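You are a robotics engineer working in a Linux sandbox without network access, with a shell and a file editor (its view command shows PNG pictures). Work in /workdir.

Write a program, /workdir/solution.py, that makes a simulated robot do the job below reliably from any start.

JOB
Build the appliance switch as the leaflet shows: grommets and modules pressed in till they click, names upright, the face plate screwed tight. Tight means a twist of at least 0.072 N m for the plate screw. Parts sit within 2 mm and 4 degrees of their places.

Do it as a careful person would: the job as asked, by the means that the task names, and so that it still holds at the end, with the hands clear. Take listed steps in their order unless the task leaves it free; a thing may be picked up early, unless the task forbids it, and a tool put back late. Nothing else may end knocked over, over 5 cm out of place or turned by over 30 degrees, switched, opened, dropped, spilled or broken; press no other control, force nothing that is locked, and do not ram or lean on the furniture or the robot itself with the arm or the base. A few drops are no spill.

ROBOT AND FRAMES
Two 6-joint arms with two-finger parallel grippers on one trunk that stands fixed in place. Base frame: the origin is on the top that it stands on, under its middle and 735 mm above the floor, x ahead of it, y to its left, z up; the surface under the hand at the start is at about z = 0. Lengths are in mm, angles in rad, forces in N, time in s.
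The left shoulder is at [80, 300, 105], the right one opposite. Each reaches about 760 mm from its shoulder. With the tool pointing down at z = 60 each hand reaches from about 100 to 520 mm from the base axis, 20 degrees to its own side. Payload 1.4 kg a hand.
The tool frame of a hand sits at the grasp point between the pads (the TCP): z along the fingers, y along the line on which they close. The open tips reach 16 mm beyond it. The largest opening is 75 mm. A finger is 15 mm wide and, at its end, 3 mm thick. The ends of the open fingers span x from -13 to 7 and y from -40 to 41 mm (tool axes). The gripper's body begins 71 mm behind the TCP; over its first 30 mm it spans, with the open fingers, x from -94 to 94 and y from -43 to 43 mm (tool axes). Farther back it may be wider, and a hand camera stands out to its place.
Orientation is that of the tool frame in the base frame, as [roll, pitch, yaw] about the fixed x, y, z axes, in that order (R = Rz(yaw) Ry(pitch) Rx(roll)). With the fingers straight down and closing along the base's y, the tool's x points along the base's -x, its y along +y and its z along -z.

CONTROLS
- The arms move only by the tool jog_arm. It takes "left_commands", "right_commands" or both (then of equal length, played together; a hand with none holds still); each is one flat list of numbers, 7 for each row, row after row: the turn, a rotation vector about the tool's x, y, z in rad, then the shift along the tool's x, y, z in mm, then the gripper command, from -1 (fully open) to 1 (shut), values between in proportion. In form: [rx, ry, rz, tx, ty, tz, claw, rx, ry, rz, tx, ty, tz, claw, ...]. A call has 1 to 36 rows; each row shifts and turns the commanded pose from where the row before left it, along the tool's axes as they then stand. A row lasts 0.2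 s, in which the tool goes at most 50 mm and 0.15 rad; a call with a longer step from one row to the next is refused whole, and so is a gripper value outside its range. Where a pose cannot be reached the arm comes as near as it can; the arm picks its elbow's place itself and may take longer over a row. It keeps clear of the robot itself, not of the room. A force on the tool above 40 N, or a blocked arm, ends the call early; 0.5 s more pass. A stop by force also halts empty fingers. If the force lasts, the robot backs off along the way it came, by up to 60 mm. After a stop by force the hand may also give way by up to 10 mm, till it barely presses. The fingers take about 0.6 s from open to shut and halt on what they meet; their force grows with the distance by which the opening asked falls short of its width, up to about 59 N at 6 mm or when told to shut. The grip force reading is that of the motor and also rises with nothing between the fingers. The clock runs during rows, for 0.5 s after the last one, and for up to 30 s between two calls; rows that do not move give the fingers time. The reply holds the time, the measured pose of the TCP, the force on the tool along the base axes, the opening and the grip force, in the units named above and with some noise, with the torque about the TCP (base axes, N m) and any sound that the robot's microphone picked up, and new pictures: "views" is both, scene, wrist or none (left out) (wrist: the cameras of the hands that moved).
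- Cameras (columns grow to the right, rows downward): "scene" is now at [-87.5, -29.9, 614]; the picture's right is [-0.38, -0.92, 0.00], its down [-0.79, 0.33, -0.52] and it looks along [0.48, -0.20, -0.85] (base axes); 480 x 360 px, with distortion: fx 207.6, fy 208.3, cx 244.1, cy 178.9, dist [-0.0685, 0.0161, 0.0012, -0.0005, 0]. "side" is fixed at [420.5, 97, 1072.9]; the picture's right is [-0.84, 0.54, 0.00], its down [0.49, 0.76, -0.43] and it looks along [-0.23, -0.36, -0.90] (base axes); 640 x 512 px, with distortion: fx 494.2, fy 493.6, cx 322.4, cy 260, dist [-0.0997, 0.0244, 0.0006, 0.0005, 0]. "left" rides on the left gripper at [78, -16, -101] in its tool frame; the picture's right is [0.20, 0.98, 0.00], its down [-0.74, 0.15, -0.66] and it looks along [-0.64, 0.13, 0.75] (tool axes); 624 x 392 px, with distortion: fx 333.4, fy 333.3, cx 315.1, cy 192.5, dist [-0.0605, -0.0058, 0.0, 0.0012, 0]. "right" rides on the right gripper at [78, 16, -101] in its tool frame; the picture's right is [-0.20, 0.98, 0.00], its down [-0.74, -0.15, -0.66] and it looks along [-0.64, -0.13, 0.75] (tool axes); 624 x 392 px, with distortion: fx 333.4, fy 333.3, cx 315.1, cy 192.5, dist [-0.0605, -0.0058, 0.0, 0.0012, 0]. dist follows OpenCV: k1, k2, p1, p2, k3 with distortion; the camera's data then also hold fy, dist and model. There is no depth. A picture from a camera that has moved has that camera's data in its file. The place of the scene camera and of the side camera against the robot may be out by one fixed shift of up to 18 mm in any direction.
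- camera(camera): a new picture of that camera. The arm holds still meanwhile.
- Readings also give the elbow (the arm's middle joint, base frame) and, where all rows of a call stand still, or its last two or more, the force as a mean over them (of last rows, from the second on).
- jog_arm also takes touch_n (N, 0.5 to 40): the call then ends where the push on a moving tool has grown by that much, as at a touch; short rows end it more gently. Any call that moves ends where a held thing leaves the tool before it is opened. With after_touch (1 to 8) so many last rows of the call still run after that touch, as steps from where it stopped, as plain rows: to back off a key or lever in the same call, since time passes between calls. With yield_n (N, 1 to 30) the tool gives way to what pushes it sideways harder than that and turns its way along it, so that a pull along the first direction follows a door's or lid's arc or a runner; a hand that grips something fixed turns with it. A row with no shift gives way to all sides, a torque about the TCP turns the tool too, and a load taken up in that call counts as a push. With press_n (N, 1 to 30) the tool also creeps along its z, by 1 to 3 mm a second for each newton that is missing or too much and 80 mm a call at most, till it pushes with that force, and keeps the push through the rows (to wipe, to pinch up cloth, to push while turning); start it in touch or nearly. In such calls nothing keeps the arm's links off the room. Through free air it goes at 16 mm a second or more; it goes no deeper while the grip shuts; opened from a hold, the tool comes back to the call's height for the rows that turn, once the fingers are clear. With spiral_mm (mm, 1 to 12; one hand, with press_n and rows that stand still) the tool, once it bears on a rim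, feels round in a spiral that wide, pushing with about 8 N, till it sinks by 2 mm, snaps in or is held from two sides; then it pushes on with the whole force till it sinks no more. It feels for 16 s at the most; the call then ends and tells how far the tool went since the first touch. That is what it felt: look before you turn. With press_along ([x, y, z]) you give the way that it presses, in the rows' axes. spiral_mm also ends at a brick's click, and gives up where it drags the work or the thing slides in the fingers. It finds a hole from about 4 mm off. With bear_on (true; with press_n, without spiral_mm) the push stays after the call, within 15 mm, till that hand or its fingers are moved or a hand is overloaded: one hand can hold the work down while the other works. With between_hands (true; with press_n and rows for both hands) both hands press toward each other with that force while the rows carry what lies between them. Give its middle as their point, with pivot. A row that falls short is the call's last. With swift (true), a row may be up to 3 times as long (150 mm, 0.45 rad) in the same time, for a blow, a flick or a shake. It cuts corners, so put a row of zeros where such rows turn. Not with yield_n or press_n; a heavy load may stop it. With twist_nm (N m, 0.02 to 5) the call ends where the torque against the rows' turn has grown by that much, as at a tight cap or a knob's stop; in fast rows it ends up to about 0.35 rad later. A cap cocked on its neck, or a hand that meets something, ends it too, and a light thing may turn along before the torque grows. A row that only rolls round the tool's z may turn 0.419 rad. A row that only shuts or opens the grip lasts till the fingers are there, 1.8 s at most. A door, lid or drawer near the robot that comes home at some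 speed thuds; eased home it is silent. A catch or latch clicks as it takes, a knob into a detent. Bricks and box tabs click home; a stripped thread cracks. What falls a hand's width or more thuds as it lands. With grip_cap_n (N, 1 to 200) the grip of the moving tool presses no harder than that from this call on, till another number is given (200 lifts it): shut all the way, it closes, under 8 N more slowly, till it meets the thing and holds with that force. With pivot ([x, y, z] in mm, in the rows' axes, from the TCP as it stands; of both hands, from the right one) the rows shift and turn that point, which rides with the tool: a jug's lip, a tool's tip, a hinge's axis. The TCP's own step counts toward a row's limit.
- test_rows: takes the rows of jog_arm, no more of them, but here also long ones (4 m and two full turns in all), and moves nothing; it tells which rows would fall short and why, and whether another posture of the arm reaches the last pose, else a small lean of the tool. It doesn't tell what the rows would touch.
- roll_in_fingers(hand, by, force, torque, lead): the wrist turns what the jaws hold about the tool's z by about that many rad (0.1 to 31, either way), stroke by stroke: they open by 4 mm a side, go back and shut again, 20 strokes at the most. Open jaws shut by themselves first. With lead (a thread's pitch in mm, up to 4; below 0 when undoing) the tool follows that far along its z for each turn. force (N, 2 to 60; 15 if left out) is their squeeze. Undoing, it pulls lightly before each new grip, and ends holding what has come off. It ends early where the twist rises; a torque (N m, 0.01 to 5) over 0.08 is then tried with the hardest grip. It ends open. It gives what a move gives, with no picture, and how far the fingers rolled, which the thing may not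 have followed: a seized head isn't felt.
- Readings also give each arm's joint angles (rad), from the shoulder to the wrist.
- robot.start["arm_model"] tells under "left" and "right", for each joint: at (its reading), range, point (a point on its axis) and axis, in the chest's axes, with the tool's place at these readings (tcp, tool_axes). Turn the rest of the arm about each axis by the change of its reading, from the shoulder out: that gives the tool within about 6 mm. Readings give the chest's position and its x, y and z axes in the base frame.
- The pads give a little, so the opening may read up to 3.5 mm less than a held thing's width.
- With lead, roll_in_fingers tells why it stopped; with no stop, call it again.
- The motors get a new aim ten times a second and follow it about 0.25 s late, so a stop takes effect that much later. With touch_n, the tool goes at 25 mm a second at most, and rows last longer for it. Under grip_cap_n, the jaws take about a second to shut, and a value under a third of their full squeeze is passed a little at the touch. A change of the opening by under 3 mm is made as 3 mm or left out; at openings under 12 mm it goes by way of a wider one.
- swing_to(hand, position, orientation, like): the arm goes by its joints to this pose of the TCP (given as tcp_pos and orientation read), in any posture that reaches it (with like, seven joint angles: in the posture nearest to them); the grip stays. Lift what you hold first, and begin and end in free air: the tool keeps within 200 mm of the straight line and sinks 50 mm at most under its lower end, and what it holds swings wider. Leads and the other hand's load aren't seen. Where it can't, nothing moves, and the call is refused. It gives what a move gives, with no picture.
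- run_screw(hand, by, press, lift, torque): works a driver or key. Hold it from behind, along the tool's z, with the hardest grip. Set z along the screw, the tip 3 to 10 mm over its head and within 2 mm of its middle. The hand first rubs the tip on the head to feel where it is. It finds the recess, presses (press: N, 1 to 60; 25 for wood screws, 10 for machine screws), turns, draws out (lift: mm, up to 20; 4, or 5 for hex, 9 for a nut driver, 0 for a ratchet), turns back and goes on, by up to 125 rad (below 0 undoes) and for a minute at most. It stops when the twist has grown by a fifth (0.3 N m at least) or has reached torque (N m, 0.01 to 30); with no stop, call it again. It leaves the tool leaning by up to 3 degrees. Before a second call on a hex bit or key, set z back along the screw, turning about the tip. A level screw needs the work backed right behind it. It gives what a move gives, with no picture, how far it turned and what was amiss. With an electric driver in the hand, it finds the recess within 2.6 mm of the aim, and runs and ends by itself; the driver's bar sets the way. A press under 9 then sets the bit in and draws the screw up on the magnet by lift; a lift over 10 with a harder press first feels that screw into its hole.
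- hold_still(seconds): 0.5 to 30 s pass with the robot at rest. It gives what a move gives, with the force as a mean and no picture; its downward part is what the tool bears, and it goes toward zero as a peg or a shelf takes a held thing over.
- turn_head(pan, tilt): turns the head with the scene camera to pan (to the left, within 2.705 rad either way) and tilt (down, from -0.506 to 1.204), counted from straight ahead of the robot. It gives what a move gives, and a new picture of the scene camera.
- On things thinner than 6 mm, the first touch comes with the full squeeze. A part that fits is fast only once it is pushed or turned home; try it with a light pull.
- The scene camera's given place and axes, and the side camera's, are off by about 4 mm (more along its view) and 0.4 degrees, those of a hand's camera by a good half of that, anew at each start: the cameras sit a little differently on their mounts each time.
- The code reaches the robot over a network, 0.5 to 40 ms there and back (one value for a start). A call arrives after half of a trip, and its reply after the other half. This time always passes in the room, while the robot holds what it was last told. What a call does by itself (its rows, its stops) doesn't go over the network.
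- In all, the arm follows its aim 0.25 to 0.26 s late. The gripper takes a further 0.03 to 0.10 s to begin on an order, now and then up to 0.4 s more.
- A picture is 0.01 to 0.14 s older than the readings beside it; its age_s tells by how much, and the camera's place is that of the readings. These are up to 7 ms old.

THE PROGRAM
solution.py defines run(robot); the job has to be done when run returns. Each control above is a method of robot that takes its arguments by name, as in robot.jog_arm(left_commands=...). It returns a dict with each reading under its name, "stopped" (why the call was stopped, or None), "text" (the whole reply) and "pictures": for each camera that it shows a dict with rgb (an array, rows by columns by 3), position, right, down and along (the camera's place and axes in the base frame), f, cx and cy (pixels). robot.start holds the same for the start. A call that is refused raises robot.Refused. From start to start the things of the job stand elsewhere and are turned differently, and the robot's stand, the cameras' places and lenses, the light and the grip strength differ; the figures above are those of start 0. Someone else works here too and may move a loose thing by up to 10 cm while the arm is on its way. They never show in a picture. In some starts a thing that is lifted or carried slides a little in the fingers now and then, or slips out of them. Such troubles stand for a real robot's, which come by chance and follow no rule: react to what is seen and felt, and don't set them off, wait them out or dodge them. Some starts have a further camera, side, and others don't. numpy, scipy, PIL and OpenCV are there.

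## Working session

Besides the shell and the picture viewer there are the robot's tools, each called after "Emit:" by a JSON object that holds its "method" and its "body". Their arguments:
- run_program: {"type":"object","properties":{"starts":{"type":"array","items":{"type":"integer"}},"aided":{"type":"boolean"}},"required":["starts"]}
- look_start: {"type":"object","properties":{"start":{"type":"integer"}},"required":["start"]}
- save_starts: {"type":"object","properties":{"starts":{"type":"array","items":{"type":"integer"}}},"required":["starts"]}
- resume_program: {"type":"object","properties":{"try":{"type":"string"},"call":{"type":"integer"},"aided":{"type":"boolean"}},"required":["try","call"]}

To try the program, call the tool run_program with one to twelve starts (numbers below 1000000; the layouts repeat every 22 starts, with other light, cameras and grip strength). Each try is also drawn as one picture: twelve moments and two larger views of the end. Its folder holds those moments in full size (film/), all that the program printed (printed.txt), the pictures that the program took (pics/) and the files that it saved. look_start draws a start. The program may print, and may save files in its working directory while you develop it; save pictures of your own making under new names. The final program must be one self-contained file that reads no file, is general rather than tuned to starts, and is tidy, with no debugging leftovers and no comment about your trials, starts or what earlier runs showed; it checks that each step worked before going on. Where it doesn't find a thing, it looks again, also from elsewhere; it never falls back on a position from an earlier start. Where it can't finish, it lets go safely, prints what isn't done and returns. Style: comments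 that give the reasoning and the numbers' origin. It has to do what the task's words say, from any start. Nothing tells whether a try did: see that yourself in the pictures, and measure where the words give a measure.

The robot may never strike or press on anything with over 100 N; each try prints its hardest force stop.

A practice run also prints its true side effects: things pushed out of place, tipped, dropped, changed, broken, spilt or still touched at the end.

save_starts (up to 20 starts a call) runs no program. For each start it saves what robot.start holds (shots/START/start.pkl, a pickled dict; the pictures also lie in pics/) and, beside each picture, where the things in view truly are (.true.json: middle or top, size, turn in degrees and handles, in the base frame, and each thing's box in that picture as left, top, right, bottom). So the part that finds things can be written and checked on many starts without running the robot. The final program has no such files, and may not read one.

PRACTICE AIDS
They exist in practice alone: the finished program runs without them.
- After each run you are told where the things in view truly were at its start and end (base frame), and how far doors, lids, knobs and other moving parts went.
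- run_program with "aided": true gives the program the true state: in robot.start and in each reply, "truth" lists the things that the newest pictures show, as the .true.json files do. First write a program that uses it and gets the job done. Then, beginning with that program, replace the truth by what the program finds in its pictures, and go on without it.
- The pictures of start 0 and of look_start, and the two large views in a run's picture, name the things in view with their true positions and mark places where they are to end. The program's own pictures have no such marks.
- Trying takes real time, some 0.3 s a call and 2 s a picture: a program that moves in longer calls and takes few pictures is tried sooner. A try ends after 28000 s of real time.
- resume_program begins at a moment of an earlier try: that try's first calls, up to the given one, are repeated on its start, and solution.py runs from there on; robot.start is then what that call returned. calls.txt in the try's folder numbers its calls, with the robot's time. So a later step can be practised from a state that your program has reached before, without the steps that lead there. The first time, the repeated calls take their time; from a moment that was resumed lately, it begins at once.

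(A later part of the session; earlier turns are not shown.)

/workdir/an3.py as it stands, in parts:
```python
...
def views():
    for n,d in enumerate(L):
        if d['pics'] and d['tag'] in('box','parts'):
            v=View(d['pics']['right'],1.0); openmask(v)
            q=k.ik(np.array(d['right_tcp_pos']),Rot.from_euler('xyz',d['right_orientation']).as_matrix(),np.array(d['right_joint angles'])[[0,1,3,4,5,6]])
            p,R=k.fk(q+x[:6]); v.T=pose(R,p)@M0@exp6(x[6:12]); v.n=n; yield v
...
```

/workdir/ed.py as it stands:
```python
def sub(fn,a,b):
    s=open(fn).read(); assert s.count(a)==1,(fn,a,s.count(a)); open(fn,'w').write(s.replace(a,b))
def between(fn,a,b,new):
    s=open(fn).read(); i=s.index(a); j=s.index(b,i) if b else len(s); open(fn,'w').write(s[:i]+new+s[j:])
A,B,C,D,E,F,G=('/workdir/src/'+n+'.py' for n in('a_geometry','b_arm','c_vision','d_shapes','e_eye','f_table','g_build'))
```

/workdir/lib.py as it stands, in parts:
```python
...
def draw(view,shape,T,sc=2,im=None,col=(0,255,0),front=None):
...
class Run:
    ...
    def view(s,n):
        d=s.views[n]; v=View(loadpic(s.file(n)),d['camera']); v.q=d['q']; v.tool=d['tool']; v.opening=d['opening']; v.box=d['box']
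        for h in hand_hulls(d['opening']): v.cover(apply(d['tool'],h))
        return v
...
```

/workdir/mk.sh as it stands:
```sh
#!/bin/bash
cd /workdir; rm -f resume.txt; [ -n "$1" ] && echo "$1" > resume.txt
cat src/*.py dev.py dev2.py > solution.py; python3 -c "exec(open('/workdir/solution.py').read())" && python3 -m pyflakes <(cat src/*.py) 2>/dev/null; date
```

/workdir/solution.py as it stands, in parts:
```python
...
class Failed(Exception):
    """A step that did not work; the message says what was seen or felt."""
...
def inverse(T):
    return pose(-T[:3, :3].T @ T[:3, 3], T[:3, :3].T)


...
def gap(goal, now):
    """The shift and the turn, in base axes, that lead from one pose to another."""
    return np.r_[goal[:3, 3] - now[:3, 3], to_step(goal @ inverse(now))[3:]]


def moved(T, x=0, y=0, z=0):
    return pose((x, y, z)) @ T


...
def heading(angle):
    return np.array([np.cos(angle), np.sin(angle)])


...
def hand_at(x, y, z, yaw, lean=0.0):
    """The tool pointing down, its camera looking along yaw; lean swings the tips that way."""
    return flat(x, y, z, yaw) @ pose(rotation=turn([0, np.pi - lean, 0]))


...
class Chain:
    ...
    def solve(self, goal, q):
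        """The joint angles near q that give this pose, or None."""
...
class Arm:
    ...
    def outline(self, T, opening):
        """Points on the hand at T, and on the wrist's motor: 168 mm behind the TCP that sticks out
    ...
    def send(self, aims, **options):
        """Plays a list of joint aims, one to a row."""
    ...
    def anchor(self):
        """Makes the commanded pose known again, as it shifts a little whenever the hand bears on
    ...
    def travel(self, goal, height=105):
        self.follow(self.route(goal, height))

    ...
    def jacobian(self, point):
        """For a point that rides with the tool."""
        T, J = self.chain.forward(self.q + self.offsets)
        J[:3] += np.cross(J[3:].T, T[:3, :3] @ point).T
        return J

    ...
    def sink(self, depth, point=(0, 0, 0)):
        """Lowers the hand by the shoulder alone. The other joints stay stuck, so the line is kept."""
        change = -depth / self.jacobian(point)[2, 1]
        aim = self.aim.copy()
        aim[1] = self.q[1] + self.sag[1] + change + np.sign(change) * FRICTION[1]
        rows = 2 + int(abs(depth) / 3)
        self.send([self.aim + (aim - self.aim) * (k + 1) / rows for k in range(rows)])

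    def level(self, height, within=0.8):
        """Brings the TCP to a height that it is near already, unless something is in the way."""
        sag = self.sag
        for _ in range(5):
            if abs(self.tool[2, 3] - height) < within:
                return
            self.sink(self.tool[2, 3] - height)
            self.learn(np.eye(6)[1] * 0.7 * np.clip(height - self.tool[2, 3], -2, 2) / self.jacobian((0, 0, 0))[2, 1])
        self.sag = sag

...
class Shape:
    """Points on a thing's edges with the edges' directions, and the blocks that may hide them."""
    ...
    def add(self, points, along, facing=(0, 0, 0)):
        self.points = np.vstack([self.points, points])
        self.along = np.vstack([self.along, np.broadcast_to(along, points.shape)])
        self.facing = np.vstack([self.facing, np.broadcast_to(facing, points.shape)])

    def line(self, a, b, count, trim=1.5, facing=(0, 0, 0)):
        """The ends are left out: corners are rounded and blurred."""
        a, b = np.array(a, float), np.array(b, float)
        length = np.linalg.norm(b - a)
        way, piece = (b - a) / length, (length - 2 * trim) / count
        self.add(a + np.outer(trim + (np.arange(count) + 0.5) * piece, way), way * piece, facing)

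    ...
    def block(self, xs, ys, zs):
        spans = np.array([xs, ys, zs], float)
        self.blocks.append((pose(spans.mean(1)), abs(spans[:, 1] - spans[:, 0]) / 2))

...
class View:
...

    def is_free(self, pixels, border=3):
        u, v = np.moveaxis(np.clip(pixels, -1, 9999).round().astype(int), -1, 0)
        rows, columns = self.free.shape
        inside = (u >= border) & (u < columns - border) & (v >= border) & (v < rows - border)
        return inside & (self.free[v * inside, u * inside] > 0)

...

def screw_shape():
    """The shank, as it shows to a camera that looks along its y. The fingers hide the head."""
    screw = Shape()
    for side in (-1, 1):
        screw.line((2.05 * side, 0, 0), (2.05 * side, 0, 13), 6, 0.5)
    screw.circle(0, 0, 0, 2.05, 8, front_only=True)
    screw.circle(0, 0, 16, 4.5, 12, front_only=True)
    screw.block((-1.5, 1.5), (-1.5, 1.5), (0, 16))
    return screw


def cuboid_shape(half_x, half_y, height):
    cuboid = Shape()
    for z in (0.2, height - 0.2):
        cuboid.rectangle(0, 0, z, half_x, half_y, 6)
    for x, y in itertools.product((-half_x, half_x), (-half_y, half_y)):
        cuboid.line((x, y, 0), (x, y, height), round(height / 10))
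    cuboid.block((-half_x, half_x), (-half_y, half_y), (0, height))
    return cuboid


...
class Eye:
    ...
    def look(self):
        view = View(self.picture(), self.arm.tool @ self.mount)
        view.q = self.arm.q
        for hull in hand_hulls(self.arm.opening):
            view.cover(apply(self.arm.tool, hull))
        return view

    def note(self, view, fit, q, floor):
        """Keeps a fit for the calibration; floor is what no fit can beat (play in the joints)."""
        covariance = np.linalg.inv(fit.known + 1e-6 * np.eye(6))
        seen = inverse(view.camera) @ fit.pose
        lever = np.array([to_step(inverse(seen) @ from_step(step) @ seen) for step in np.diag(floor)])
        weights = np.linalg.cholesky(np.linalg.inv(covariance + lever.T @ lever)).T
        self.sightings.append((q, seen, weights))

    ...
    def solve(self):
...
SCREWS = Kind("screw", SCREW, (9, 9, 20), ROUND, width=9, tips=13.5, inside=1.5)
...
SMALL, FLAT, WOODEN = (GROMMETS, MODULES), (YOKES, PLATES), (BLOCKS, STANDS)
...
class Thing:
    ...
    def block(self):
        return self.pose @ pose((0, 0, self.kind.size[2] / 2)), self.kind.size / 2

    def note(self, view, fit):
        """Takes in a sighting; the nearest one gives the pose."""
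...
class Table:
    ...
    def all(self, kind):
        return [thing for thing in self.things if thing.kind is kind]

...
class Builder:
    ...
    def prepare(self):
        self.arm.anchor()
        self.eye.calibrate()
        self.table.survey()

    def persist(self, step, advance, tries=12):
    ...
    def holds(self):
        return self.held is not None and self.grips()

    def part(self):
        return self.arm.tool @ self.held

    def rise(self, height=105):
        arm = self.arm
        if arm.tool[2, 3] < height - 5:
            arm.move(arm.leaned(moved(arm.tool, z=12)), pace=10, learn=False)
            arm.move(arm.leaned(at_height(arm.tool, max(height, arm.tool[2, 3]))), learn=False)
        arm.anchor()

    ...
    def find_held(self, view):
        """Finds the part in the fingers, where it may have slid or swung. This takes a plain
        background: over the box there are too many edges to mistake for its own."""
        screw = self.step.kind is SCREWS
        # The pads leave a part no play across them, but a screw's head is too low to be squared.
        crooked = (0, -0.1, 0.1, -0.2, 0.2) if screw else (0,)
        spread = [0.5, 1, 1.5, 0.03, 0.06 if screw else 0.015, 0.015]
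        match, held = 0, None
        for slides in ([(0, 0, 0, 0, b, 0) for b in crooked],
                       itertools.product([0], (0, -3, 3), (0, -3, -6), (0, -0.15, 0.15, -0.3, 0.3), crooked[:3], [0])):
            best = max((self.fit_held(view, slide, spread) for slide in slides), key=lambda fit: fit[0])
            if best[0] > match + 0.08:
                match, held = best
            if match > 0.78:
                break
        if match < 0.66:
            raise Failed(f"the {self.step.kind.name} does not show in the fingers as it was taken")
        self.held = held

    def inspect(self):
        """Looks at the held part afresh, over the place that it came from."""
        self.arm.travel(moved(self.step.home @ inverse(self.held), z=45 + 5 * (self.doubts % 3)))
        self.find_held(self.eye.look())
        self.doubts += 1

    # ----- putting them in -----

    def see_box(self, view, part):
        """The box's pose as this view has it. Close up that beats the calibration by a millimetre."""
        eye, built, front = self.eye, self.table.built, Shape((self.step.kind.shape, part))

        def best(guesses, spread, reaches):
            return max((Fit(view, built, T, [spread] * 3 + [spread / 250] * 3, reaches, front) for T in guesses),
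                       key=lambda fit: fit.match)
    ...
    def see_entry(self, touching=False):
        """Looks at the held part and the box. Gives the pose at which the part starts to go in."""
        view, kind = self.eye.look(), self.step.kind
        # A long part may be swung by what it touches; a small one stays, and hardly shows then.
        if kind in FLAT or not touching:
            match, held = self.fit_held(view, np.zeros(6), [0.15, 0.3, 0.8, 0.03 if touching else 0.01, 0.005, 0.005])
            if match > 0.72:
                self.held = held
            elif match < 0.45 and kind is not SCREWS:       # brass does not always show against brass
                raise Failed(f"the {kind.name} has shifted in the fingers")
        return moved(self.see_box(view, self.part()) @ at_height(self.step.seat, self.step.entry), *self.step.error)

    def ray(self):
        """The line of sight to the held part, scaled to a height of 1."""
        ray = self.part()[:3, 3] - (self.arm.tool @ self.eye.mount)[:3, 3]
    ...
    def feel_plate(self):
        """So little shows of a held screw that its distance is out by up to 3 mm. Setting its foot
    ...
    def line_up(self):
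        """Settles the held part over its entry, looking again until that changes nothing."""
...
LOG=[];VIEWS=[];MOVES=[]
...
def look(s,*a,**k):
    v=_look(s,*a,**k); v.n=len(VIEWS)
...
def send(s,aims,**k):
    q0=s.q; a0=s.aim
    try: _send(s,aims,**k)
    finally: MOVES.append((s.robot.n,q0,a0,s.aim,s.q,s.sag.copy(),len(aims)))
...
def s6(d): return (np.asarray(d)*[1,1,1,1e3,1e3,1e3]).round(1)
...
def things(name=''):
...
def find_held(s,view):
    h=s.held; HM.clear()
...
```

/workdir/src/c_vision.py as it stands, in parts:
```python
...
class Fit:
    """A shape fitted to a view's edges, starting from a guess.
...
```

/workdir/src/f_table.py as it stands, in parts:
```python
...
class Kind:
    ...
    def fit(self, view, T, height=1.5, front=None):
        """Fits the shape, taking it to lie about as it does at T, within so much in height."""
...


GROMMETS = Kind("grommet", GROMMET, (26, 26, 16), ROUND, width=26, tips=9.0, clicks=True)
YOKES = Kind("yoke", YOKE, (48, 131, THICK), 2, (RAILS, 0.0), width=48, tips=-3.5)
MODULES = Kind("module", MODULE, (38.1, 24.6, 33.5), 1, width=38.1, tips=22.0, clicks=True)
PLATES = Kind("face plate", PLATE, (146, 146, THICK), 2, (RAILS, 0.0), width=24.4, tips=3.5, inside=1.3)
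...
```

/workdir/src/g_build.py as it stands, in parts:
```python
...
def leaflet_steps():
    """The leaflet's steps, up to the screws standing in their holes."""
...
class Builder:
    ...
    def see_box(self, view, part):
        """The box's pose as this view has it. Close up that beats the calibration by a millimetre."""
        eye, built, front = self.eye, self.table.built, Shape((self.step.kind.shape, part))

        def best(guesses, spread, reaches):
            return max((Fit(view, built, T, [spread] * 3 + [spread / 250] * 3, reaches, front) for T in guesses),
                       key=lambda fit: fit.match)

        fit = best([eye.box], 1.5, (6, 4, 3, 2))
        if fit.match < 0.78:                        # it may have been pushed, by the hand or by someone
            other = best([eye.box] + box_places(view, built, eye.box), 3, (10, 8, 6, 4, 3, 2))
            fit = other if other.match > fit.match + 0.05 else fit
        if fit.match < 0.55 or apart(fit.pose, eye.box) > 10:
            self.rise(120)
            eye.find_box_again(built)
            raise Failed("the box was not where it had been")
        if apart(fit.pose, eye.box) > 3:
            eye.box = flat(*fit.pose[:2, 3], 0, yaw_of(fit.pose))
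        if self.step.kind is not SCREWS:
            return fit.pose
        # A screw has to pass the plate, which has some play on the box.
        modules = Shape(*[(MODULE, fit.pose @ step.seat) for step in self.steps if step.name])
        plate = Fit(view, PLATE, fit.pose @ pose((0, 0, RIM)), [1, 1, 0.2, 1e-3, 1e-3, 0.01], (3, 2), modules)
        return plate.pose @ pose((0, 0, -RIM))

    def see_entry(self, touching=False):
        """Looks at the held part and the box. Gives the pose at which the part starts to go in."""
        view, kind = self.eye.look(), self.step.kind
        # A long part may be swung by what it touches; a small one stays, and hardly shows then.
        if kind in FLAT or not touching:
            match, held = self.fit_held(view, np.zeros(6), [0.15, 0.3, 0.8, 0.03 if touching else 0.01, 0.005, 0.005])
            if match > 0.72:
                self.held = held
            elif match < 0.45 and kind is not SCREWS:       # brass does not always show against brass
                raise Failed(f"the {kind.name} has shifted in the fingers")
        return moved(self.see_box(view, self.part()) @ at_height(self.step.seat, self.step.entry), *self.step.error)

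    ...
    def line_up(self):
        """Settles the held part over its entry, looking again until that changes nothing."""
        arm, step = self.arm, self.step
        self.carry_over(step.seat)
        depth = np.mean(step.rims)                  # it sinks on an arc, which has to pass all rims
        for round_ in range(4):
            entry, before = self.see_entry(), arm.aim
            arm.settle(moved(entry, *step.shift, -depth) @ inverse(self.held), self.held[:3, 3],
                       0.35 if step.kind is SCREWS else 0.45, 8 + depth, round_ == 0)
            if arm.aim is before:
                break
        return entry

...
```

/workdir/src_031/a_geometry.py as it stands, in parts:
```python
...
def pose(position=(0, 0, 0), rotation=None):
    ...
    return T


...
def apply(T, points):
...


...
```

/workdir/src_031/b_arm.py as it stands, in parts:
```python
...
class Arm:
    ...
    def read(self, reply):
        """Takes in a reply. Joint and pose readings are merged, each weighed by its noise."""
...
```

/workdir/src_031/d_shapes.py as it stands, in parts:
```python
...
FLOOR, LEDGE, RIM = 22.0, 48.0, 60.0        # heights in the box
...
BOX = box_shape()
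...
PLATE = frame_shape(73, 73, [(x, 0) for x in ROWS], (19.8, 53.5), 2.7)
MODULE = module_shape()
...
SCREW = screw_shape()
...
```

```bash
cd /workdir && python3 - <<'E'
from ed import *
between(D,'def screw_shape():','def cuboid_shape','''def screw_shape():
    """The outline between the fingers, for a camera on its y side: the sides of the shank, the near
    edge of the foot and the far edge of the head."""
    screw, angles = Shape(), np.linspace(-0.7, 0.7, 7)
    for side in (-1, 1):
        screw.line((2.4 * side, 0, 0), (2.4 * side, 0, 13), 6, 1)
    out = np.c_[np.sin(angles), np.cos(angles), np.zeros(7)]
    for radius, height in ((2.2, 0.6), (-2.9, 20)):
        screw.add(radius * out + [0, 0, height], np.cross([0, 0, 1], out))
    screw.block((-1.5, 1.5), (-1.5, 1.5), (0, 16))
    return screw


''')
sub(C,'''    def is_free(self''','''    def show_brass(self):
        """Redraws the picture with brass light and all that is grey dark, the fingers included.
        The ratio of yellow to blue is free of the shades and highlights that hide brass's outline."""
        logs = np.log(cv2.GaussianBlur(self.image, (0, 0), 0.6) + 0.02)
        yellow = cv2.morphologyEx(logs[..., :2].mean(2) - logs[..., 2], cv2.MORPH_CLOSE, np.ones((5, 5), np.uint8))
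        self.image = np.dstack([np.clip(yellow - np.percentile(yellow, 25), 0, 0.4) + 0.3] * 3).astype(np.float32)
        self.free[:] = 1

    def is_free(self''')
sub(G,'''        arm.anchor()
        self.find_held(self.eye.look())

    def fit_held''','''        arm.anchor()
        self.inspect()

    def fit_held''')
between(G,'''        screw = self.step.kind is SCREWS
        # The pads leave''','''        match, held = 0, None''','''        crooked, spread = (0,), [0.5, 1, 1.5, 0.03, 0.015, 0.015]
        if self.step.kind is SCREWS:
            # The pads leave a part no play across them, but a screw's head is too low to be squared.
            crooked, spread = (0, -0.1, 0.1), [0.3, 0.6, 0.6, 0.1, 0.1, 0.01]
            view.show_brass()
''')
sub(G,'crooked[:3]','crooked')
between(G,'    def inspect(self):','    # ----- putting them in','''    def inspect(self):
        """Looks at the held part afresh, over the place that it came from, each time a little
        differently. A screw does not show against wood: it goes where the modules lay."""
        arm, change = self.arm, self.doubts % 3
        if self.step.kind is SCREWS:
            bearing = 0.15 * change - 1.2
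            arm.travel(hand_at(*(arm.axis + 240 * heading(bearing)), 105, bearing))
        else:
            arm.travel(moved(self.step.home @ inverse(self.held), z=45 + 5 * change))
        self.find_held(self.eye.look())
        self.doubts += self.doubts % 2

''')
between(G,'''        # A long part may be swung by what it touches''','''        return moved(self.see_box''','''        # A long part may be swung by what it touches; a small one stays, and hardly shows then.
        # A screw does not show against the brass plate at all.
        if kind in FLAT or (kind in SMALL and not touching):
            match, held = self.fit_held(view, np.zeros(6), [0.15, 0.3, 0.8, 0.03 if touching else 0.01, 0.005, 0.005])
            if match > 0.72:
                self.held = held
            elif match < 0.45:
                raise Failed(f"the {kind.name} has shifted in the fingers")
        elif not self.holds():
            raise Failed(f"the {kind.name} has left the fingers")
''')
sub(B,'''    def level(self''','''    def nudge(self, shift, point):
        """Moves a point of the tool a little to the side by the wrist alone. The aims creep on by
        what is still missing, so that the joints come loose without a jump."""
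        J = self.jacobian(point)[:2, 3:5]
        goal = self.q[3:5] + np.linalg.solve(J, shift)
        for _ in range(8):
            missing = goal - self.q[3:5]
            if abs(J @ missing).max() < 0.15:
                return
            self.send([self.aim + np.r_[0, 0, 0, missing, 0]])

    def level(self''')
E
cat > dev4.py <<'E'

# ---- map of the holes
def struth(s):
    T=[x for x in things('plate screw') if np.linalg.norm(np.array(x['centre'])-s.part()[:3,3])<25]
    return (T[0]['centre'],T[0]['tilt']) if T else None
def insert(s):
    arm,step=s.arm,s.step
    s.feel_plate()
    for sx,sy in ((0,0),(.5,0),(-.5,0),(1,0),(-1,0),(0,.5),(0,-.5),(0,1),(0,-1),(1.5,0),(-1.5,0),(0,0)):
        foot=s.held[:3,3]
        step.shift=np.array([sx,sy],float); step.rims=(0,)
        entry=s.line_up()
        arm.sink(s.part()[2,3]-entry[2,3]-2,foot)
        entry=s.see_entry(); off=gap(s.part(),entry)
        J=arm.jacobian(foot); want=step.shift-(off[:2]-J[:2,1]/J[2,1]*off[2]); n0=len(LOG); p0=s.part()[:3,3]
        arm.nudge(want,foot); note('XX nudge',want,'did',s.part()[:3,3]-p0,len(LOG)-n0)
        arm.sink(s.part()[2,3]-entry[2,3]+4,foot)
        entry=s.see_entry(touching=True); off=gap(s.part(),entry)
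        note('XX',sx,sy,'rim1',s6(off),struth(s))
        if off[2]<-1.5:
            arm.sink(off[2]+8+3,foot)
            entry=s.see_entry(touching=True); off=gap(s.part(),entry)
            note('XX       rim2',s6(off),struth(s))
        arm.sink(off[2]-4,foot)
        s.rise()
        if not s.holds(): break
        if sy<0 or sx<0: s.inspect()
    raise SystemError('end')
Builder.insert=insert
E
grep '== .*screw' runs/034_start7[236]/notes.txt runs/034_start82/notes.txt; ./mk.sh "034_start72|right screw|right screw"; cat dev4.py >> solution.py
```

```text
runs/034_start72/notes.txt:[480 v128 699s] == left screw call 480
runs/034_start72/notes.txt:[570 v148 886s] == right screw call 570
runs/034_start72/notes.txt:[898 v235 1484s] == tighten left screw call 898
runs/034_start72/notes.txt:[1038 v236 1916s] == tighten right screw call 1038
runs/034_start73/notes.txt:[604 v161 982s] == left screw call 604
runs/034_start73/notes.txt:[665 v175 1100s] == right screw call 665
runs/034_start73/notes.txt:[1056 v279 1772s] == tighten left screw call 1056
runs/034_start73/notes.txt:[1229 v281 2256s] == tighten right screw call 1229
runs/034_start76/notes.txt:[570 v138 933s] == left screw call 570
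runs/034_start82/notes.txt:[472 v134 694s] == left screw call 472
runs/034_start82/notes.txt:[926 v263 1627s] == right screw call 926
runs/034_start82/notes.txt:[979 v277 1716s] == tighten left screw call 979
runs/034_start82/notes.txt:[1041 v282 1810s] == tighten right screw call 1041
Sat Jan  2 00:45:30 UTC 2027
```

Emit:
{"method": "resume_program", "body": {"try": "034_start72", "call": 570, "aided": true}}

```text
start 72: the program ran to its end; ended at 1587 s after 396 calls; force stops 0; side effects: gs screw2 is still touched; picture: runs/035_start72/film.png
truly, at the start (base frame, mm): grid yoke middle [171.0, -64.0, 22.0], turned -93.0 degrees; grid yoke middle [249.0, -69.0, 22.0], turned -93.0 degrees; face plate middle [375.0, -76.0, 22.0], turned -93.0 degrees; cable grommet middle [402.0, -461.0, 8.0], turned -79.0 degrees; cable grommet middle [384.0, -511.0, 8.0], turned -84.0 degrees; oven switch module middle [386.0, -557.0, 17.0], turned -97.0 degrees; hob switch module middle [121.0, -514.0, 17.0], turned -119.0 degrees; hood switch module middle [211.0, -569.0, 17.0], turned -60.0 degrees; boiling tap switch module middle [163.0, -352.0, 17.0], turned -59.0 degrees; fridge switch module middle [153.0, -590.0, 17.0], turned -91.0 degrees; freezer switch module middle [319.0, -599.0, 17.0], turned -96.0 degrees; dishwasher switch module middle [304.0, -505.0, 17.0], turned -109.0 degrees; wine cooler switch module middle [327.0, -456.0, 17.0], turned -103.0 degrees; leg socket middle [356.0, 243.0, 28.0], turned -90.0 degrees; levelling foot middle [465.0, 243.0, 21.0], turned -90.0 degrees; socket block middle [310.0, 243.0, 9.0], turned -90.0 degrees
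truly, at the end (base frame, mm): grid yoke middle [323.0, -295.0, 52.0], turned -90.0 degrees; grid yoke middle [387.0, -295.0, 52.0], turned -90.0 degrees; face plate middle [355.0, -294.0, 64.0], turned -90.0 degrees; cable grommet middle [367.0, -267.0, 23.0], turned -139.0 degrees; cable grommet middle [367.0, -323.0, 23.0], turned 6.0 degrees; oven switch module middle [387.0, -254.0, 56.0], turned -90.0 degrees; hob switch module middle [387.0, -281.0, 56.0], turned -90.0 degrees; hood switch module middle [387.0, -308.0, 56.0], turned -91.0 degrees; boiling tap switch module middle [387.0, -335.0, 56.0], turned -90.0 degrees; fridge switch module middle [323.0, -254.0, 56.0], turned -90.0 degrees; freezer switch module middle [323.0, -281.0, 56.0], turned -91.0 degrees; dishwasher switch module middle [323.0, -308.0, 56.0], turned -90.0 degrees; wine cooler switch module middle [323.0, -335.0, 56.0], turned -90.0 degrees; plate screw middle [355.0, -234.0, 67.0], turned -101.0 degrees; plate screw middle [354.0, -354.0, 91.0], turned -102.0 degrees; leg socket middle [356.0, 243.0, 28.0], turned -90.0 degrees
truly, parts that move: electric cross screwdriver shaft turns from 0 (shut) to 360 (open) degrees: -0 at the start, -0 to -0 on the way, -0 at the end
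Traceback (most recent call last):
  File "solution.py", line 1886, in run
    try: _run(Rec(robot))
         ~~~~^^^^^^^^^^^^
  File "solution.py", line 1842, in run
    jobs[0][1]()
    ~~~~~~~~~~^^
  File "solution.py", line 1346, in fit_part
    self.persist(step, advance)
    ~~~~~~~~~~~~^^^^^^^^^^^^^^^
  File "solution.py", line 1955, in persist
    pickle.dump(STATES,open('states.pkl','wb')); note('==',title,'call',s.arm.robot.n+RESUME.get('call',0)); _persist(s,step,adv,*a,**k)
                                                                                                             ~~~~~~~~^^^^^^^^^^^^^^^^^^^
  File "solution.py", line 1318, in persist
    if advance():
       ~~~~~~~^^
  File "solution.py", line 1337, in advance
    self.insert()
    ~~~~~~~~~~~^^
  File "solution.py", line 1996, in insert
    raise SystemError('end')
SystemError: end
```

```bash
cd /workdir && grep -E 'XX|find_held|feel_plate|!!' runs/035_start72/notes.txt | cut -c1-170
```

```text
[16 v4 909s]   find_held 1.00 n3 [-0.4 -1.3  1.6  1.3 11.7  0.1] 7.80
[23 v6 920s]   feel_plate [ 1.2  -0.46 -1.63]
[42 v11 950s] XX nudge [-0.52  0.17] did [-2.17  0.24 -0.11] 8
[44 v12 951s] XX 0 0 rim1 [-2.1  0.3  0.   4.4 14.  -0.7] ([353.0, -354.0, 78.0], 1)
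[58 v16 976s] XX nudge [-0.1   0.08] did [0. 0. 0.] 0
[60 v17 980s] XX 0.50 0 rim1 [ 0.3 -0.1 -2.9  6.9 12.2 -4.4] ([355.0, -354.0, 75.0], 1)
[62 v18 984s] XX       rim2 [-0.3 -0.1 -8.7 10.3 32.6 -5.3] ([354.0, -354.0, 69.0], 2)
[92 v23 1040s] XX nudge [-0.02  0.29] did [ 0.19  1.41 -0.13] 8
[94 v24 1041s] XX -0.50 0 rim1 [-1.4  1.1 -1.8  3.1 11.5  2.9] ([354.0, -354.0, 74.0], 1)
[96 v25 1045s] XX       rim2 [-1.   0.9 -8.1  5.3 29.7  2.1] ([354.0, -354.0, 70.0], 2)
[102 v26 1055s]   find_held 1.00 n3 [  0.1  -0.    0.   -0.5 -10.9   0.2] 7.80
[124 v31 1098s] XX nudge [ 0.46 -0.17] did [ 1.29 -0.04 -0.4 ] 8
[126 v32 1099s] XX 1 0 rim1 [ 2.1  0.3 -0.1  1.5 -1.7  1.9] ([356.0, -354.0, 78.0], 0)
[169 v37 1192s] XX nudge [0.26 0.4 ] did [ 0.46  0.78 -0.37] 8
[171 v38 1193s] XX -1 0 rim1 [-1.   0.3 -4.  11.4 15.2  1.4] ([354.0, -354.0, 74.0], 1)
[173 v39 1197s] XX       rim2 [-0.7 -0.5 -8.4 10.3 27.2  0.6] ([354.0, -355.0, 70.0], 1)
[179 v40 1205s]   find_held 1.00 n3 [ 0.1 -0.   0.   2.7 -7.7  0.3] 7.80
[202 v45 1264s] XX nudge [-0.   -0.07] did [0. 0. 0.] 0
[204 v46 1268s] XX 0 0.50 rim1 [-0.8  0.6 -4.7 -3.2 18.7 -0.5] ([354.0, -354.0, 73.0], 1)
[206 v47 1272s] XX       rim2 [-0.8  0.7 -8.1 -2.  29.7  0.2] ([354.0, -354.0, 70.0], 2)
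[234 v51 1322s] XX nudge [ 0.37 -0.11] did [ 0.16 -0.36 -1.75] 8
[236 v52 1324s] XX 0 -0.50 rim1 [ 0.1 -1.  -2.7  9.1 13.5 -2.1] ([355.0, -355.0, 75.0], 0)
[238 v53 1325s] XX       rim2 [  0.1  -0.7 -11.3  14.   37.5   0.8] ([355.0, -355.0, 67.0], 0)
[244 v54 1336s]   find_held 1.00 n3 [ -0.   -0.5  -0.  -35.6  -1.8  -0.4] 7.80
[263 v59 1362s] XX nudge [-0.07 -0.22] did [-0.16 -1.06 -0.53] 8
[265 v60 1363s] XX 0 1 rim1 [-0.5 -0.4 -4.  -9.1 15.5 -0.8] ([355.0, -355.0, 74.0], 1)
[267 v61 1364s] XX       rim2 [ -0.6  -1.2  -9.9 -10.2  34.3   2.1] ([355.0, -355.0, 68.0], 1)
[296 v66 1418s] XX nudge [-0.06 -0.16] did [-0.11 -0.88 -0.16] 3
[298 v67 1420s] XX 0 -1 rim1 [-0.9 -0.8 -4.2  3.7 15.5  1.4] ([354.0, -355.0, 74.0], 0)
[300 v68 1421s] XX       rim2 [-0.8 -0.8 -8.9  6.4 29.4  6.8] ([354.0, -355.0, 69.0], 1)
[306 v69 1429s]   find_held 1.00 n3 [ 0.  -0.3  0.  -9.   1.3  0. ] 7.80
[330 v74 1481s] XX nudge [-1.01 -0.85] did [-1.19 -0.69 -1.38] 3
[332 v75 1482s] XX 1.50 0 rim1 [ 1.   0.3 -1.8  3.3  7.9  0. ] ([355.0, -354.0, 76.0], 0)
[334 v76 1484s] XX       rim2 [ 0.1 -0.2 -9.3  6.3 37.1  0.4] ([355.0, -355.0, 69.0], 2)
[351 v79 1506s] XX nudge [-0.05  0.31] did [-0.88  1.35 -1.16] 8
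[353 v80 1507s] XX -1.50 0 rim1 [-0.9  0.3 -3.1  3.2  7.8 -4.1] ([353.0, -354.0, 75.0], 0)
[355 v81 1511s] XX       rim2 [-1.2  0.8 -8.1  8.1 24.  -4.7] ([353.0, -354.0, 70.0], 1)
[361 v82 1521s]   find_held 1.00 n3 [ 0.  -0.1 -0.1 -5.8 -0.1  0. ] 7.80
[388 v87 1576s] XX nudge [ 0.1  -0.22] did [-0.06  0.35 -1.15] 5
[390 v88 1577s] XX 0 0 rim1 [-0.7  0.2 -3.8 -0.2 12.   2.1] ([353.0, -354.0, 75.0], 1)
[392 v89 1580s] XX       rim2 [-0.7  0.2 -8.4  2.5 26.7  2. ] ([353.0, -354.0, 70.0], 1)
```

```bash
cd /workdir && cat > t67.py <<'E'
from t13 import *
import re
r=Run(sys.argv[1]); txt=open(r.d+'/notes.txt').read(); y=float(sys.argv[2])
steps=leaflet_steps()
def built(skip):
    b=Shape((BOX,np.eye(4)))
    for s in steps[:-2]:
        if s.kind in skip: b.blocks+=Shape((s.kind.shape,s.seat)).blocks
        else: b=Shape((b,np.eye(4)),(s.kind.shape,s.seat))
    return b
B0,B1,B2=built(()),built((PLATES,)),built((PLATES,MODULES,YOKES,GROMMETS))
for m in re.finditer(r'v(\d+) \d+s\] XX +rim2 (.*)',txt):
    n=int(m[1]); v=r.view(n); part=r.views[n]['part']; front=Shape((SCREW,part)); out=[]
    for b in(B0,B1,B2):
        f=Fit(v,b,v.box,[1.5]*3+[1.5/250]*3,(6,4,3,2),front); out.append(f)
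    modules=Shape(*[(MODULE,out[0].pose@s.seat) for s in steps if s.name])
    p=Fit(v,PLATE,out[0].pose@pose((0,0,RIM)),[1,1,.2,1e-3,1e-3,.01],(3,2),modules).pose
    ref=apply(p,(0,y,0))
    print(n,*[f'{f.match:.2f} {(apply(f.pose,(0,y,RIM))-ref).round(1)}' for f in out],m[2])
im=draw(v,B2,out[2].pose,2,front=front); cv2.imwrite('v/a.png',im)
E
python3 t67.py runs/035_start72 -60.3
```

```text
18 0.79 [ 0.4 -0.7  0.1] 0.82 [ 0.5 -0.7  0.2] 1.00 [ 1.  -0.2  0.4] [-0.3 -0.1 -8.7 10.3 32.6 -5.3] ([354.0, -354.0, 69.0], 2)
25 0.78 [ 0.4 -0.7  0.2] 0.83 [ 0.7 -0.7  0.4] 1.00 [ 0.9 -0.2  0.4] [-1.   0.9 -8.1  5.3 29.7  2.1] ([354.0, -354.0, 70.0], 2)
39 0.79 [ 0.3 -0.7  0.3] 0.80 [ 0.4 -0.7  0.3] 1.00 [ 0.6 -0.1  0.8] [-0.7 -0.5 -8.4 10.3 27.2  0.6] ([354.0, -355.0, 70.0], 1)
47 0.75 [ 0.2 -0.6  0.5] 0.75 [ 0.6 -0.7  0.2] 1.00 [ 0.8 -0.1  0.5] [-0.8  0.7 -8.1 -2.  29.7  0.2] ([354.0, -354.0, 70.0], 2)
53 0.77 [ 0.4 -0.6  0.3] 0.80 [ 0.6 -0.7  0.2] 1.00 [ 1.  -0.3  0.3] [  0.1  -0.7 -11.3  14.   37.5   0.8] ([355.0, -355.0, 67.0], 0)
61 0.78 [ 0.3 -0.5 -0. ] 0.81 [ 0.3 -0.5 -0. ] 1.00 [0.4 0.4 0.9] [ -0.6  -1.2  -9.9 -10.2  34.3   2.1] ([355.0, -355.0, 68.0], 1)
68 0.80 [ 0.4 -0.4  0.2] 0.83 [ 0.6 -0.4  0.1] 1.00 [1.  0.4 0.9] [-0.8 -0.8 -8.9  6.4 29.4  6.8] ([354.0, -355.0, 69.0], 1)
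76 0.80 [ 0.7 -0.5 -0. ] 0.80 [ 0.8 -0.5  0.1] 1.00 [1.  0.2 0.6] [ 0.1 -0.2 -9.3  6.3 37.1  0.4] ([355.0, -355.0, 69.0], 2)
81 0.75 [ 0.5 -0.5  0.2] 0.79 [ 0.7 -0.5  0.1] 1.00 [0.8 0.2 0.8] [-1.2  0.8 -8.1  8.1 24.  -4.7] ([353.0, -354.0, 70.0], 1)
89 0.75 [ 0.9 -0.5  0. ] 0.81 [ 1.2 -0.5 -0.1] 1.00 [1.2 0.2 0.6] [-0.7  0.2 -8.4  2.5 26.7  2. ] ([353.0, -354.0, 70.0], 1)
```

View /workdir/v/a.png

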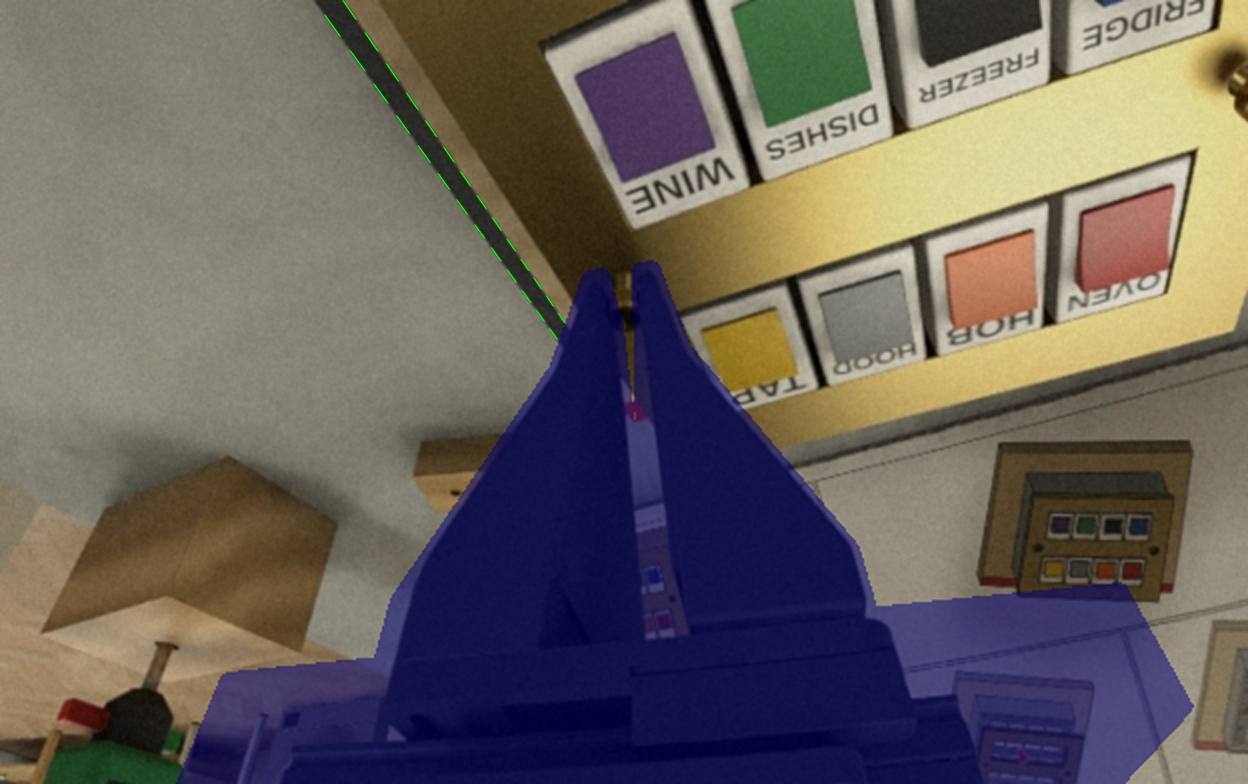

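```bash
cd /workdir && python3 - <<'E'
from ed import *
between(B,'    def nudge(self','    def level(self','')
between(G,'''        if self.step.kind is not SCREWS:
            return fit.pose''','''
    def see_entry''','''        return fit.pose
''')
sub(G,'''        depth = np.mean(step.rims)                  # it sinks on an arc, which has to pass all rims
''','''        depth = 0.7 * step.rims[-1]                 # its arc has to pass all rims; the last is the tightest
''')
E
./mk.sh "034_start72|right screw"
```

```text
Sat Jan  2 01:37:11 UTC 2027
```

Emit:
{"method": "resume_program", "body": {"try": "034_start72", "call": 570, "aided": true}}

```text
start 72: the program ran to its end; ended at 1872 s after 349 calls; force stops 0; side effects: none; picture: runs/036_start72/film.png
truly, at the start (base frame, mm): grid yoke middle [171.0, -64.0, 22.0], turned -93.0 degrees; grid yoke middle [249.0, -69.0, 22.0], turned -93.0 degrees; face plate middle [375.0, -76.0, 22.0], turned -93.0 degrees; cable grommet middle [402.0, -461.0, 8.0], turned -79.0 degrees; cable grommet middle [384.0, -511.0, 8.0], turned -84.0 degrees; oven switch module middle [386.0, -557.0, 17.0], turned -97.0 degrees; hob switch module middle [121.0, -514.0, 17.0], turned -119.0 degrees; hood switch module middle [211.0, -569.0, 17.0], turned -60.0 degrees; boiling tap switch module middle [163.0, -352.0, 17.0], turned -59.0 degrees; fridge switch module middle [153.0, -590.0, 17.0], turned -91.0 degrees; freezer switch module middle [319.0, -599.0, 17.0], turned -96.0 degrees; dishwasher switch module middle [304.0, -505.0, 17.0], turned -109.0 degrees; wine cooler switch module middle [327.0, -456.0, 17.0], turned -103.0 degrees; leg socket middle [356.0, 243.0, 28.0], turned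 -90.0 degrees; levelling foot middle [465.0, 243.0, 21.0], turned -90.0 degrees; socket block middle [310.0, 243.0, 9.0], turned -90.0 degrees
truly, at the end (base frame, mm): face plate middle [354.0, -293.0, 64.0], turned -90.0 degrees; oven switch module middle [386.0, -253.0, 56.0], turned -90.0 degrees; hob switch module middle [386.0, -280.0, 55.0], turned -90.0 degrees; hood switch module middle [386.0, -307.0, 56.0], turned -91.0 degrees; boiling tap switch module middle [386.0, -334.0, 55.0], turned -90.0 degrees; fridge switch module middle [322.0, -253.0, 56.0], turned -90.0 degrees; freezer switch module middle [322.0, -280.0, 56.0], turned -90.0 degrees; dishwasher switch module middle [322.0, -307.0, 56.0], turned -90.0 degrees; wine cooler switch module middle [323.0, -334.0, 55.0], turned -90.0 degrees; leg socket middle [356.0, 243.0, 28.0], turned -90.0 degrees; levelling foot middle [465.0, 243.0, 21.0], turned -90.0 degrees; socket block middle [310.0, 243.0, 9.0], turned -90.0 degrees; leg socket middle [264.0, 243.0, 28.0], turned -90.0 degrees; levelling foot middle [420.0, 150.0, 21.0], turned -90.0 degrees; leg tube middle [330.0, 147.0, 54.0], turned -90.0 degrees; base panel middle [365.0, 465.0, 9.0], turned -90.0 degrees
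truly, parts that move: electric cross screwdriver shaft turns from 0 (shut) to 360 (open) degrees: -0 at the start, -0 to -0 on the way, -0 at the end; way bar (green end pushed in: it drives in; red: o slides from -5 (shut) to 5 (open) mm: 5 at the start, 5 to 5 on the way, 5 at the end
The switch is built.
```

```bash
cd /workdir && cut -c1-150 runs/036_start72/notes.txt | head -90; python3 t45.py 'runs/036*' | cut -c1-600
```

```text
[0 v-1 0s] == right screw call 570
[0 v-1 0s]   plan_grasp [ 471. -487.   13.] yaw -14 z [ 0.   -0.2  -0.98] aside 0 open 23 room 3.2
[2 v0 891s]   confirm screw block 1.00/1.0 [-0.  -0.1 -0.6 -5.1 -1.  -7.6] 
[4 v1 892s]   confirm screw block 1.00/0.9 [ 0.1  0.3 -0.  -3.  -5.8 -2.6] 
[13 v2 914s]   confirm screw block 1.00/1.0 [ 0.1  1.6 -0.2 -5.2 -3.3  4.2] 
[15 v3 916s]   confirm screw block 1.00/0.9 [-0.  -0.3  0.2 -5.  -4.5 -0.6] 
[18 v4 919s]   confirm screw block 1.00/0.9 [-0.6 -1.3 -0.1 -5.6 -6.7 -3.1] 
[19 v4 920s]   shut_on 7.80 50.10 held [ 3.5 -0.  28.6] off -0.70
[24 v5 928s]   find_held 1.00 n3 [  0.1  -0.3   0.2  -9.  -12.6  -0. ] 7.80
[24 v5 928s]   pick_screw done
[26 v6 932s]   see_box [0.75, 0.76, 0.76, 0.35, 0.49] [-0.3  0.2  0.2 -0.5  2.6  1.2]
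[28 v7 936s]   see_box [0.78] [-0.7  0.9  0.1  1.2  3.6  1.8]
[28 v7 936s]   see_entry [-1.   8.1 -1.1  1.1 51.8 -0.7]
[31 v7 939s]   feel_plate [ 0.8  -0.34 -1.11]
[33 v8 941s]   see_box [0.75, 0.74, 0.6, 0.52, 0.43] [-0.5 -0.5  0.6  1.7  2.9 -2.4]
[36 v9 949s]   see_box [0.74, 0.75, 0.75, 0.45, 0.45] [-0.4 -1.2  0.6 -1.4  1.8 -1.2]
[36 v9 949s]   line_up [  1.6   0.    7.5  -8.1 -46.2   1.3] shift [0. 0.]
[38 v10 952s]   see_box [0.76, 0.75, 0.75, 0.5, 0.36] [-0.1 -0.7  0.4 -2.1 -0.3 -1.5]
[38 v10 952s]   see_entry [-0.   0.2 -3.9 -0.2 -3.4  1.3]
[40 v11 955s]   see_box [0.77, 0.78, 0.78, 0.45, 0.37] [-0.  -0.5  0.3 -0.4 -0.6 -2. ]
[40 v11 955s]   see_entry [ -0.5   0.  -11.1   2.9  19.6   0.9]
[45 v11 962s]   insert done
[45 v11 962s]   sits True
[45 v11 962s] == tighten left screw call 615
[47 v12 964s]   see_box [0.78] [-1.   0.9  0.3  3.2  4.5  3.5]
[63 v12 1001s]   send stroke 7.70 50.00 lag 20 [ 353.4 -234.2   85.6]
[71 v12 1028s]   send stroke 7.70 50.40 lag 16 [ 353.6 -234.8   86.3]
[80 v12 1057s]   send stroke 7.80 50.00 lag 11 [ 353.5 -234.2   85.2]
[91 v12 1086s]   send stroke 7.70 49.60 lag 9 [ 353.1 -233.6   84.3]
[102 v12 1116s]   send stroke 7.70 50.40 lag 14 [ 353.2 -233.9   84.5]
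[109 v12 1144s]   send stroke 7.80 50.30 lag 11 [ 352.8 -233.3   83.8]
[118 v12 1174s]   send stroke 7.70 50.20 lag 7 [ 352.5 -233.7   84.1]
[127 v12 1203s]   send stroke 7.70 49.40 lag 13 [ 352.8 -233.    84. ]
[135 v12 1232s]   send stroke 7.70 49.90 lag 18 [ 352.8 -233.4   83.8]
[142 v12 1259s]   send stroke 7.70 49.70 lag 11 [ 352.9 -233.8   83.7]
[149 v12 1286s]   send stroke 7.70 49.80 lag 18 [ 352.7 -233.1   83.9]
[156 v12 1313s]   send stroke 7.70 50.10 lag 16 [ 352.6 -233.3   83.2]
[164 v12 1337s]   send stroke 7.50 50.10 lag 9 [ 352.8 -233.8   84.5]
[171 v12 1364s]   send stroke 7.70 50.70 lag 21 [ 352.6 -233.1   83.6]
[179 v12 1385s]   !! send stopped in row 15 (right hand): the torque grew by the amount asked; the commanded pose is now the measured one
[188 v12 1408s]   !! send stopped in row 30 (right hand): the torque grew by the amount asked; the commanded pose is now the measured one
[197 v12 1427s]   tighten done
[200 v12 1430s] == tighten right screw call 770
[202 v13 1432s]   see_box [0.77, 0.78, 0.78, 0.59, 0.41] [-1.4  0.4  1.3  3.4  0.7 -2.3]
[213 v13 1464s]   send stroke 7.70 50.00 lag 21 [ 352.9 -353.5   85.4]
[221 v13 1491s]   send stroke 7.80 50.10 lag 10 [ 352.9 -353.3   84.5]
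[228 v13 1517s]   send stroke 7.70 50.20 lag 11 [ 352.6 -354.5   84.5]
[236 v13 1545s]   send stroke 7.80 50.30 lag 13 [ 352.7 -354.7   85.3]
[247 v13 1577s]   send stroke 7.70 50.50 lag 8 [ 352.6 -353.3   85.2]
[254 v13 1602s]   send stroke 7.80 50.20 lag 12 [ 352.7 -354.    84.1]
[264 v13 1633s]   send stroke 7.70 49.60 lag 11 [ 352.7 -353.7   84.7]
[275 v13 1664s]   send stroke 7.70 49.80 lag 6 [ 352.7 -353.    83.9]
[283 v13 1693s]   send stroke 7.70 50.20 lag 15 [ 352.5 -353.2   83.5]
[292 v13 1720s]   send stroke 7.80 49.50 lag 8 [ 352.8 -353.2   84. ]
[298 v13 1746s]   send stroke 7.70 49.80 lag 6 [ 352.5 -354.2   83.7]
[309 v13 1777s]   send stroke 7.70 50.00 lag 15 [ 352.6 -353.8   84.7]
[318 v13 1805s]   send stroke 7.70 50.20 lag 16 [ 352.5 -353.9   83.4]
[326 v13 1833s]   !! send stopped in row 32 (right hand): the torque grew by the amount asked; the commanded pose is now the measured one
[333 v13 1848s]   !! send stopped in row 5 (right hand): the torque grew by the amount asked; the commanded pose is now the measured one
[344 v13 1864s]   tighten done
036_start72 163L[354, -234, 62] 211R[354, -355, 67] 212R[354, -355, 66] 235R[354, -354, 65] 263R[354, -354, 64] 291R[354, -354, 63] 317R[354, -354, 62]
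```

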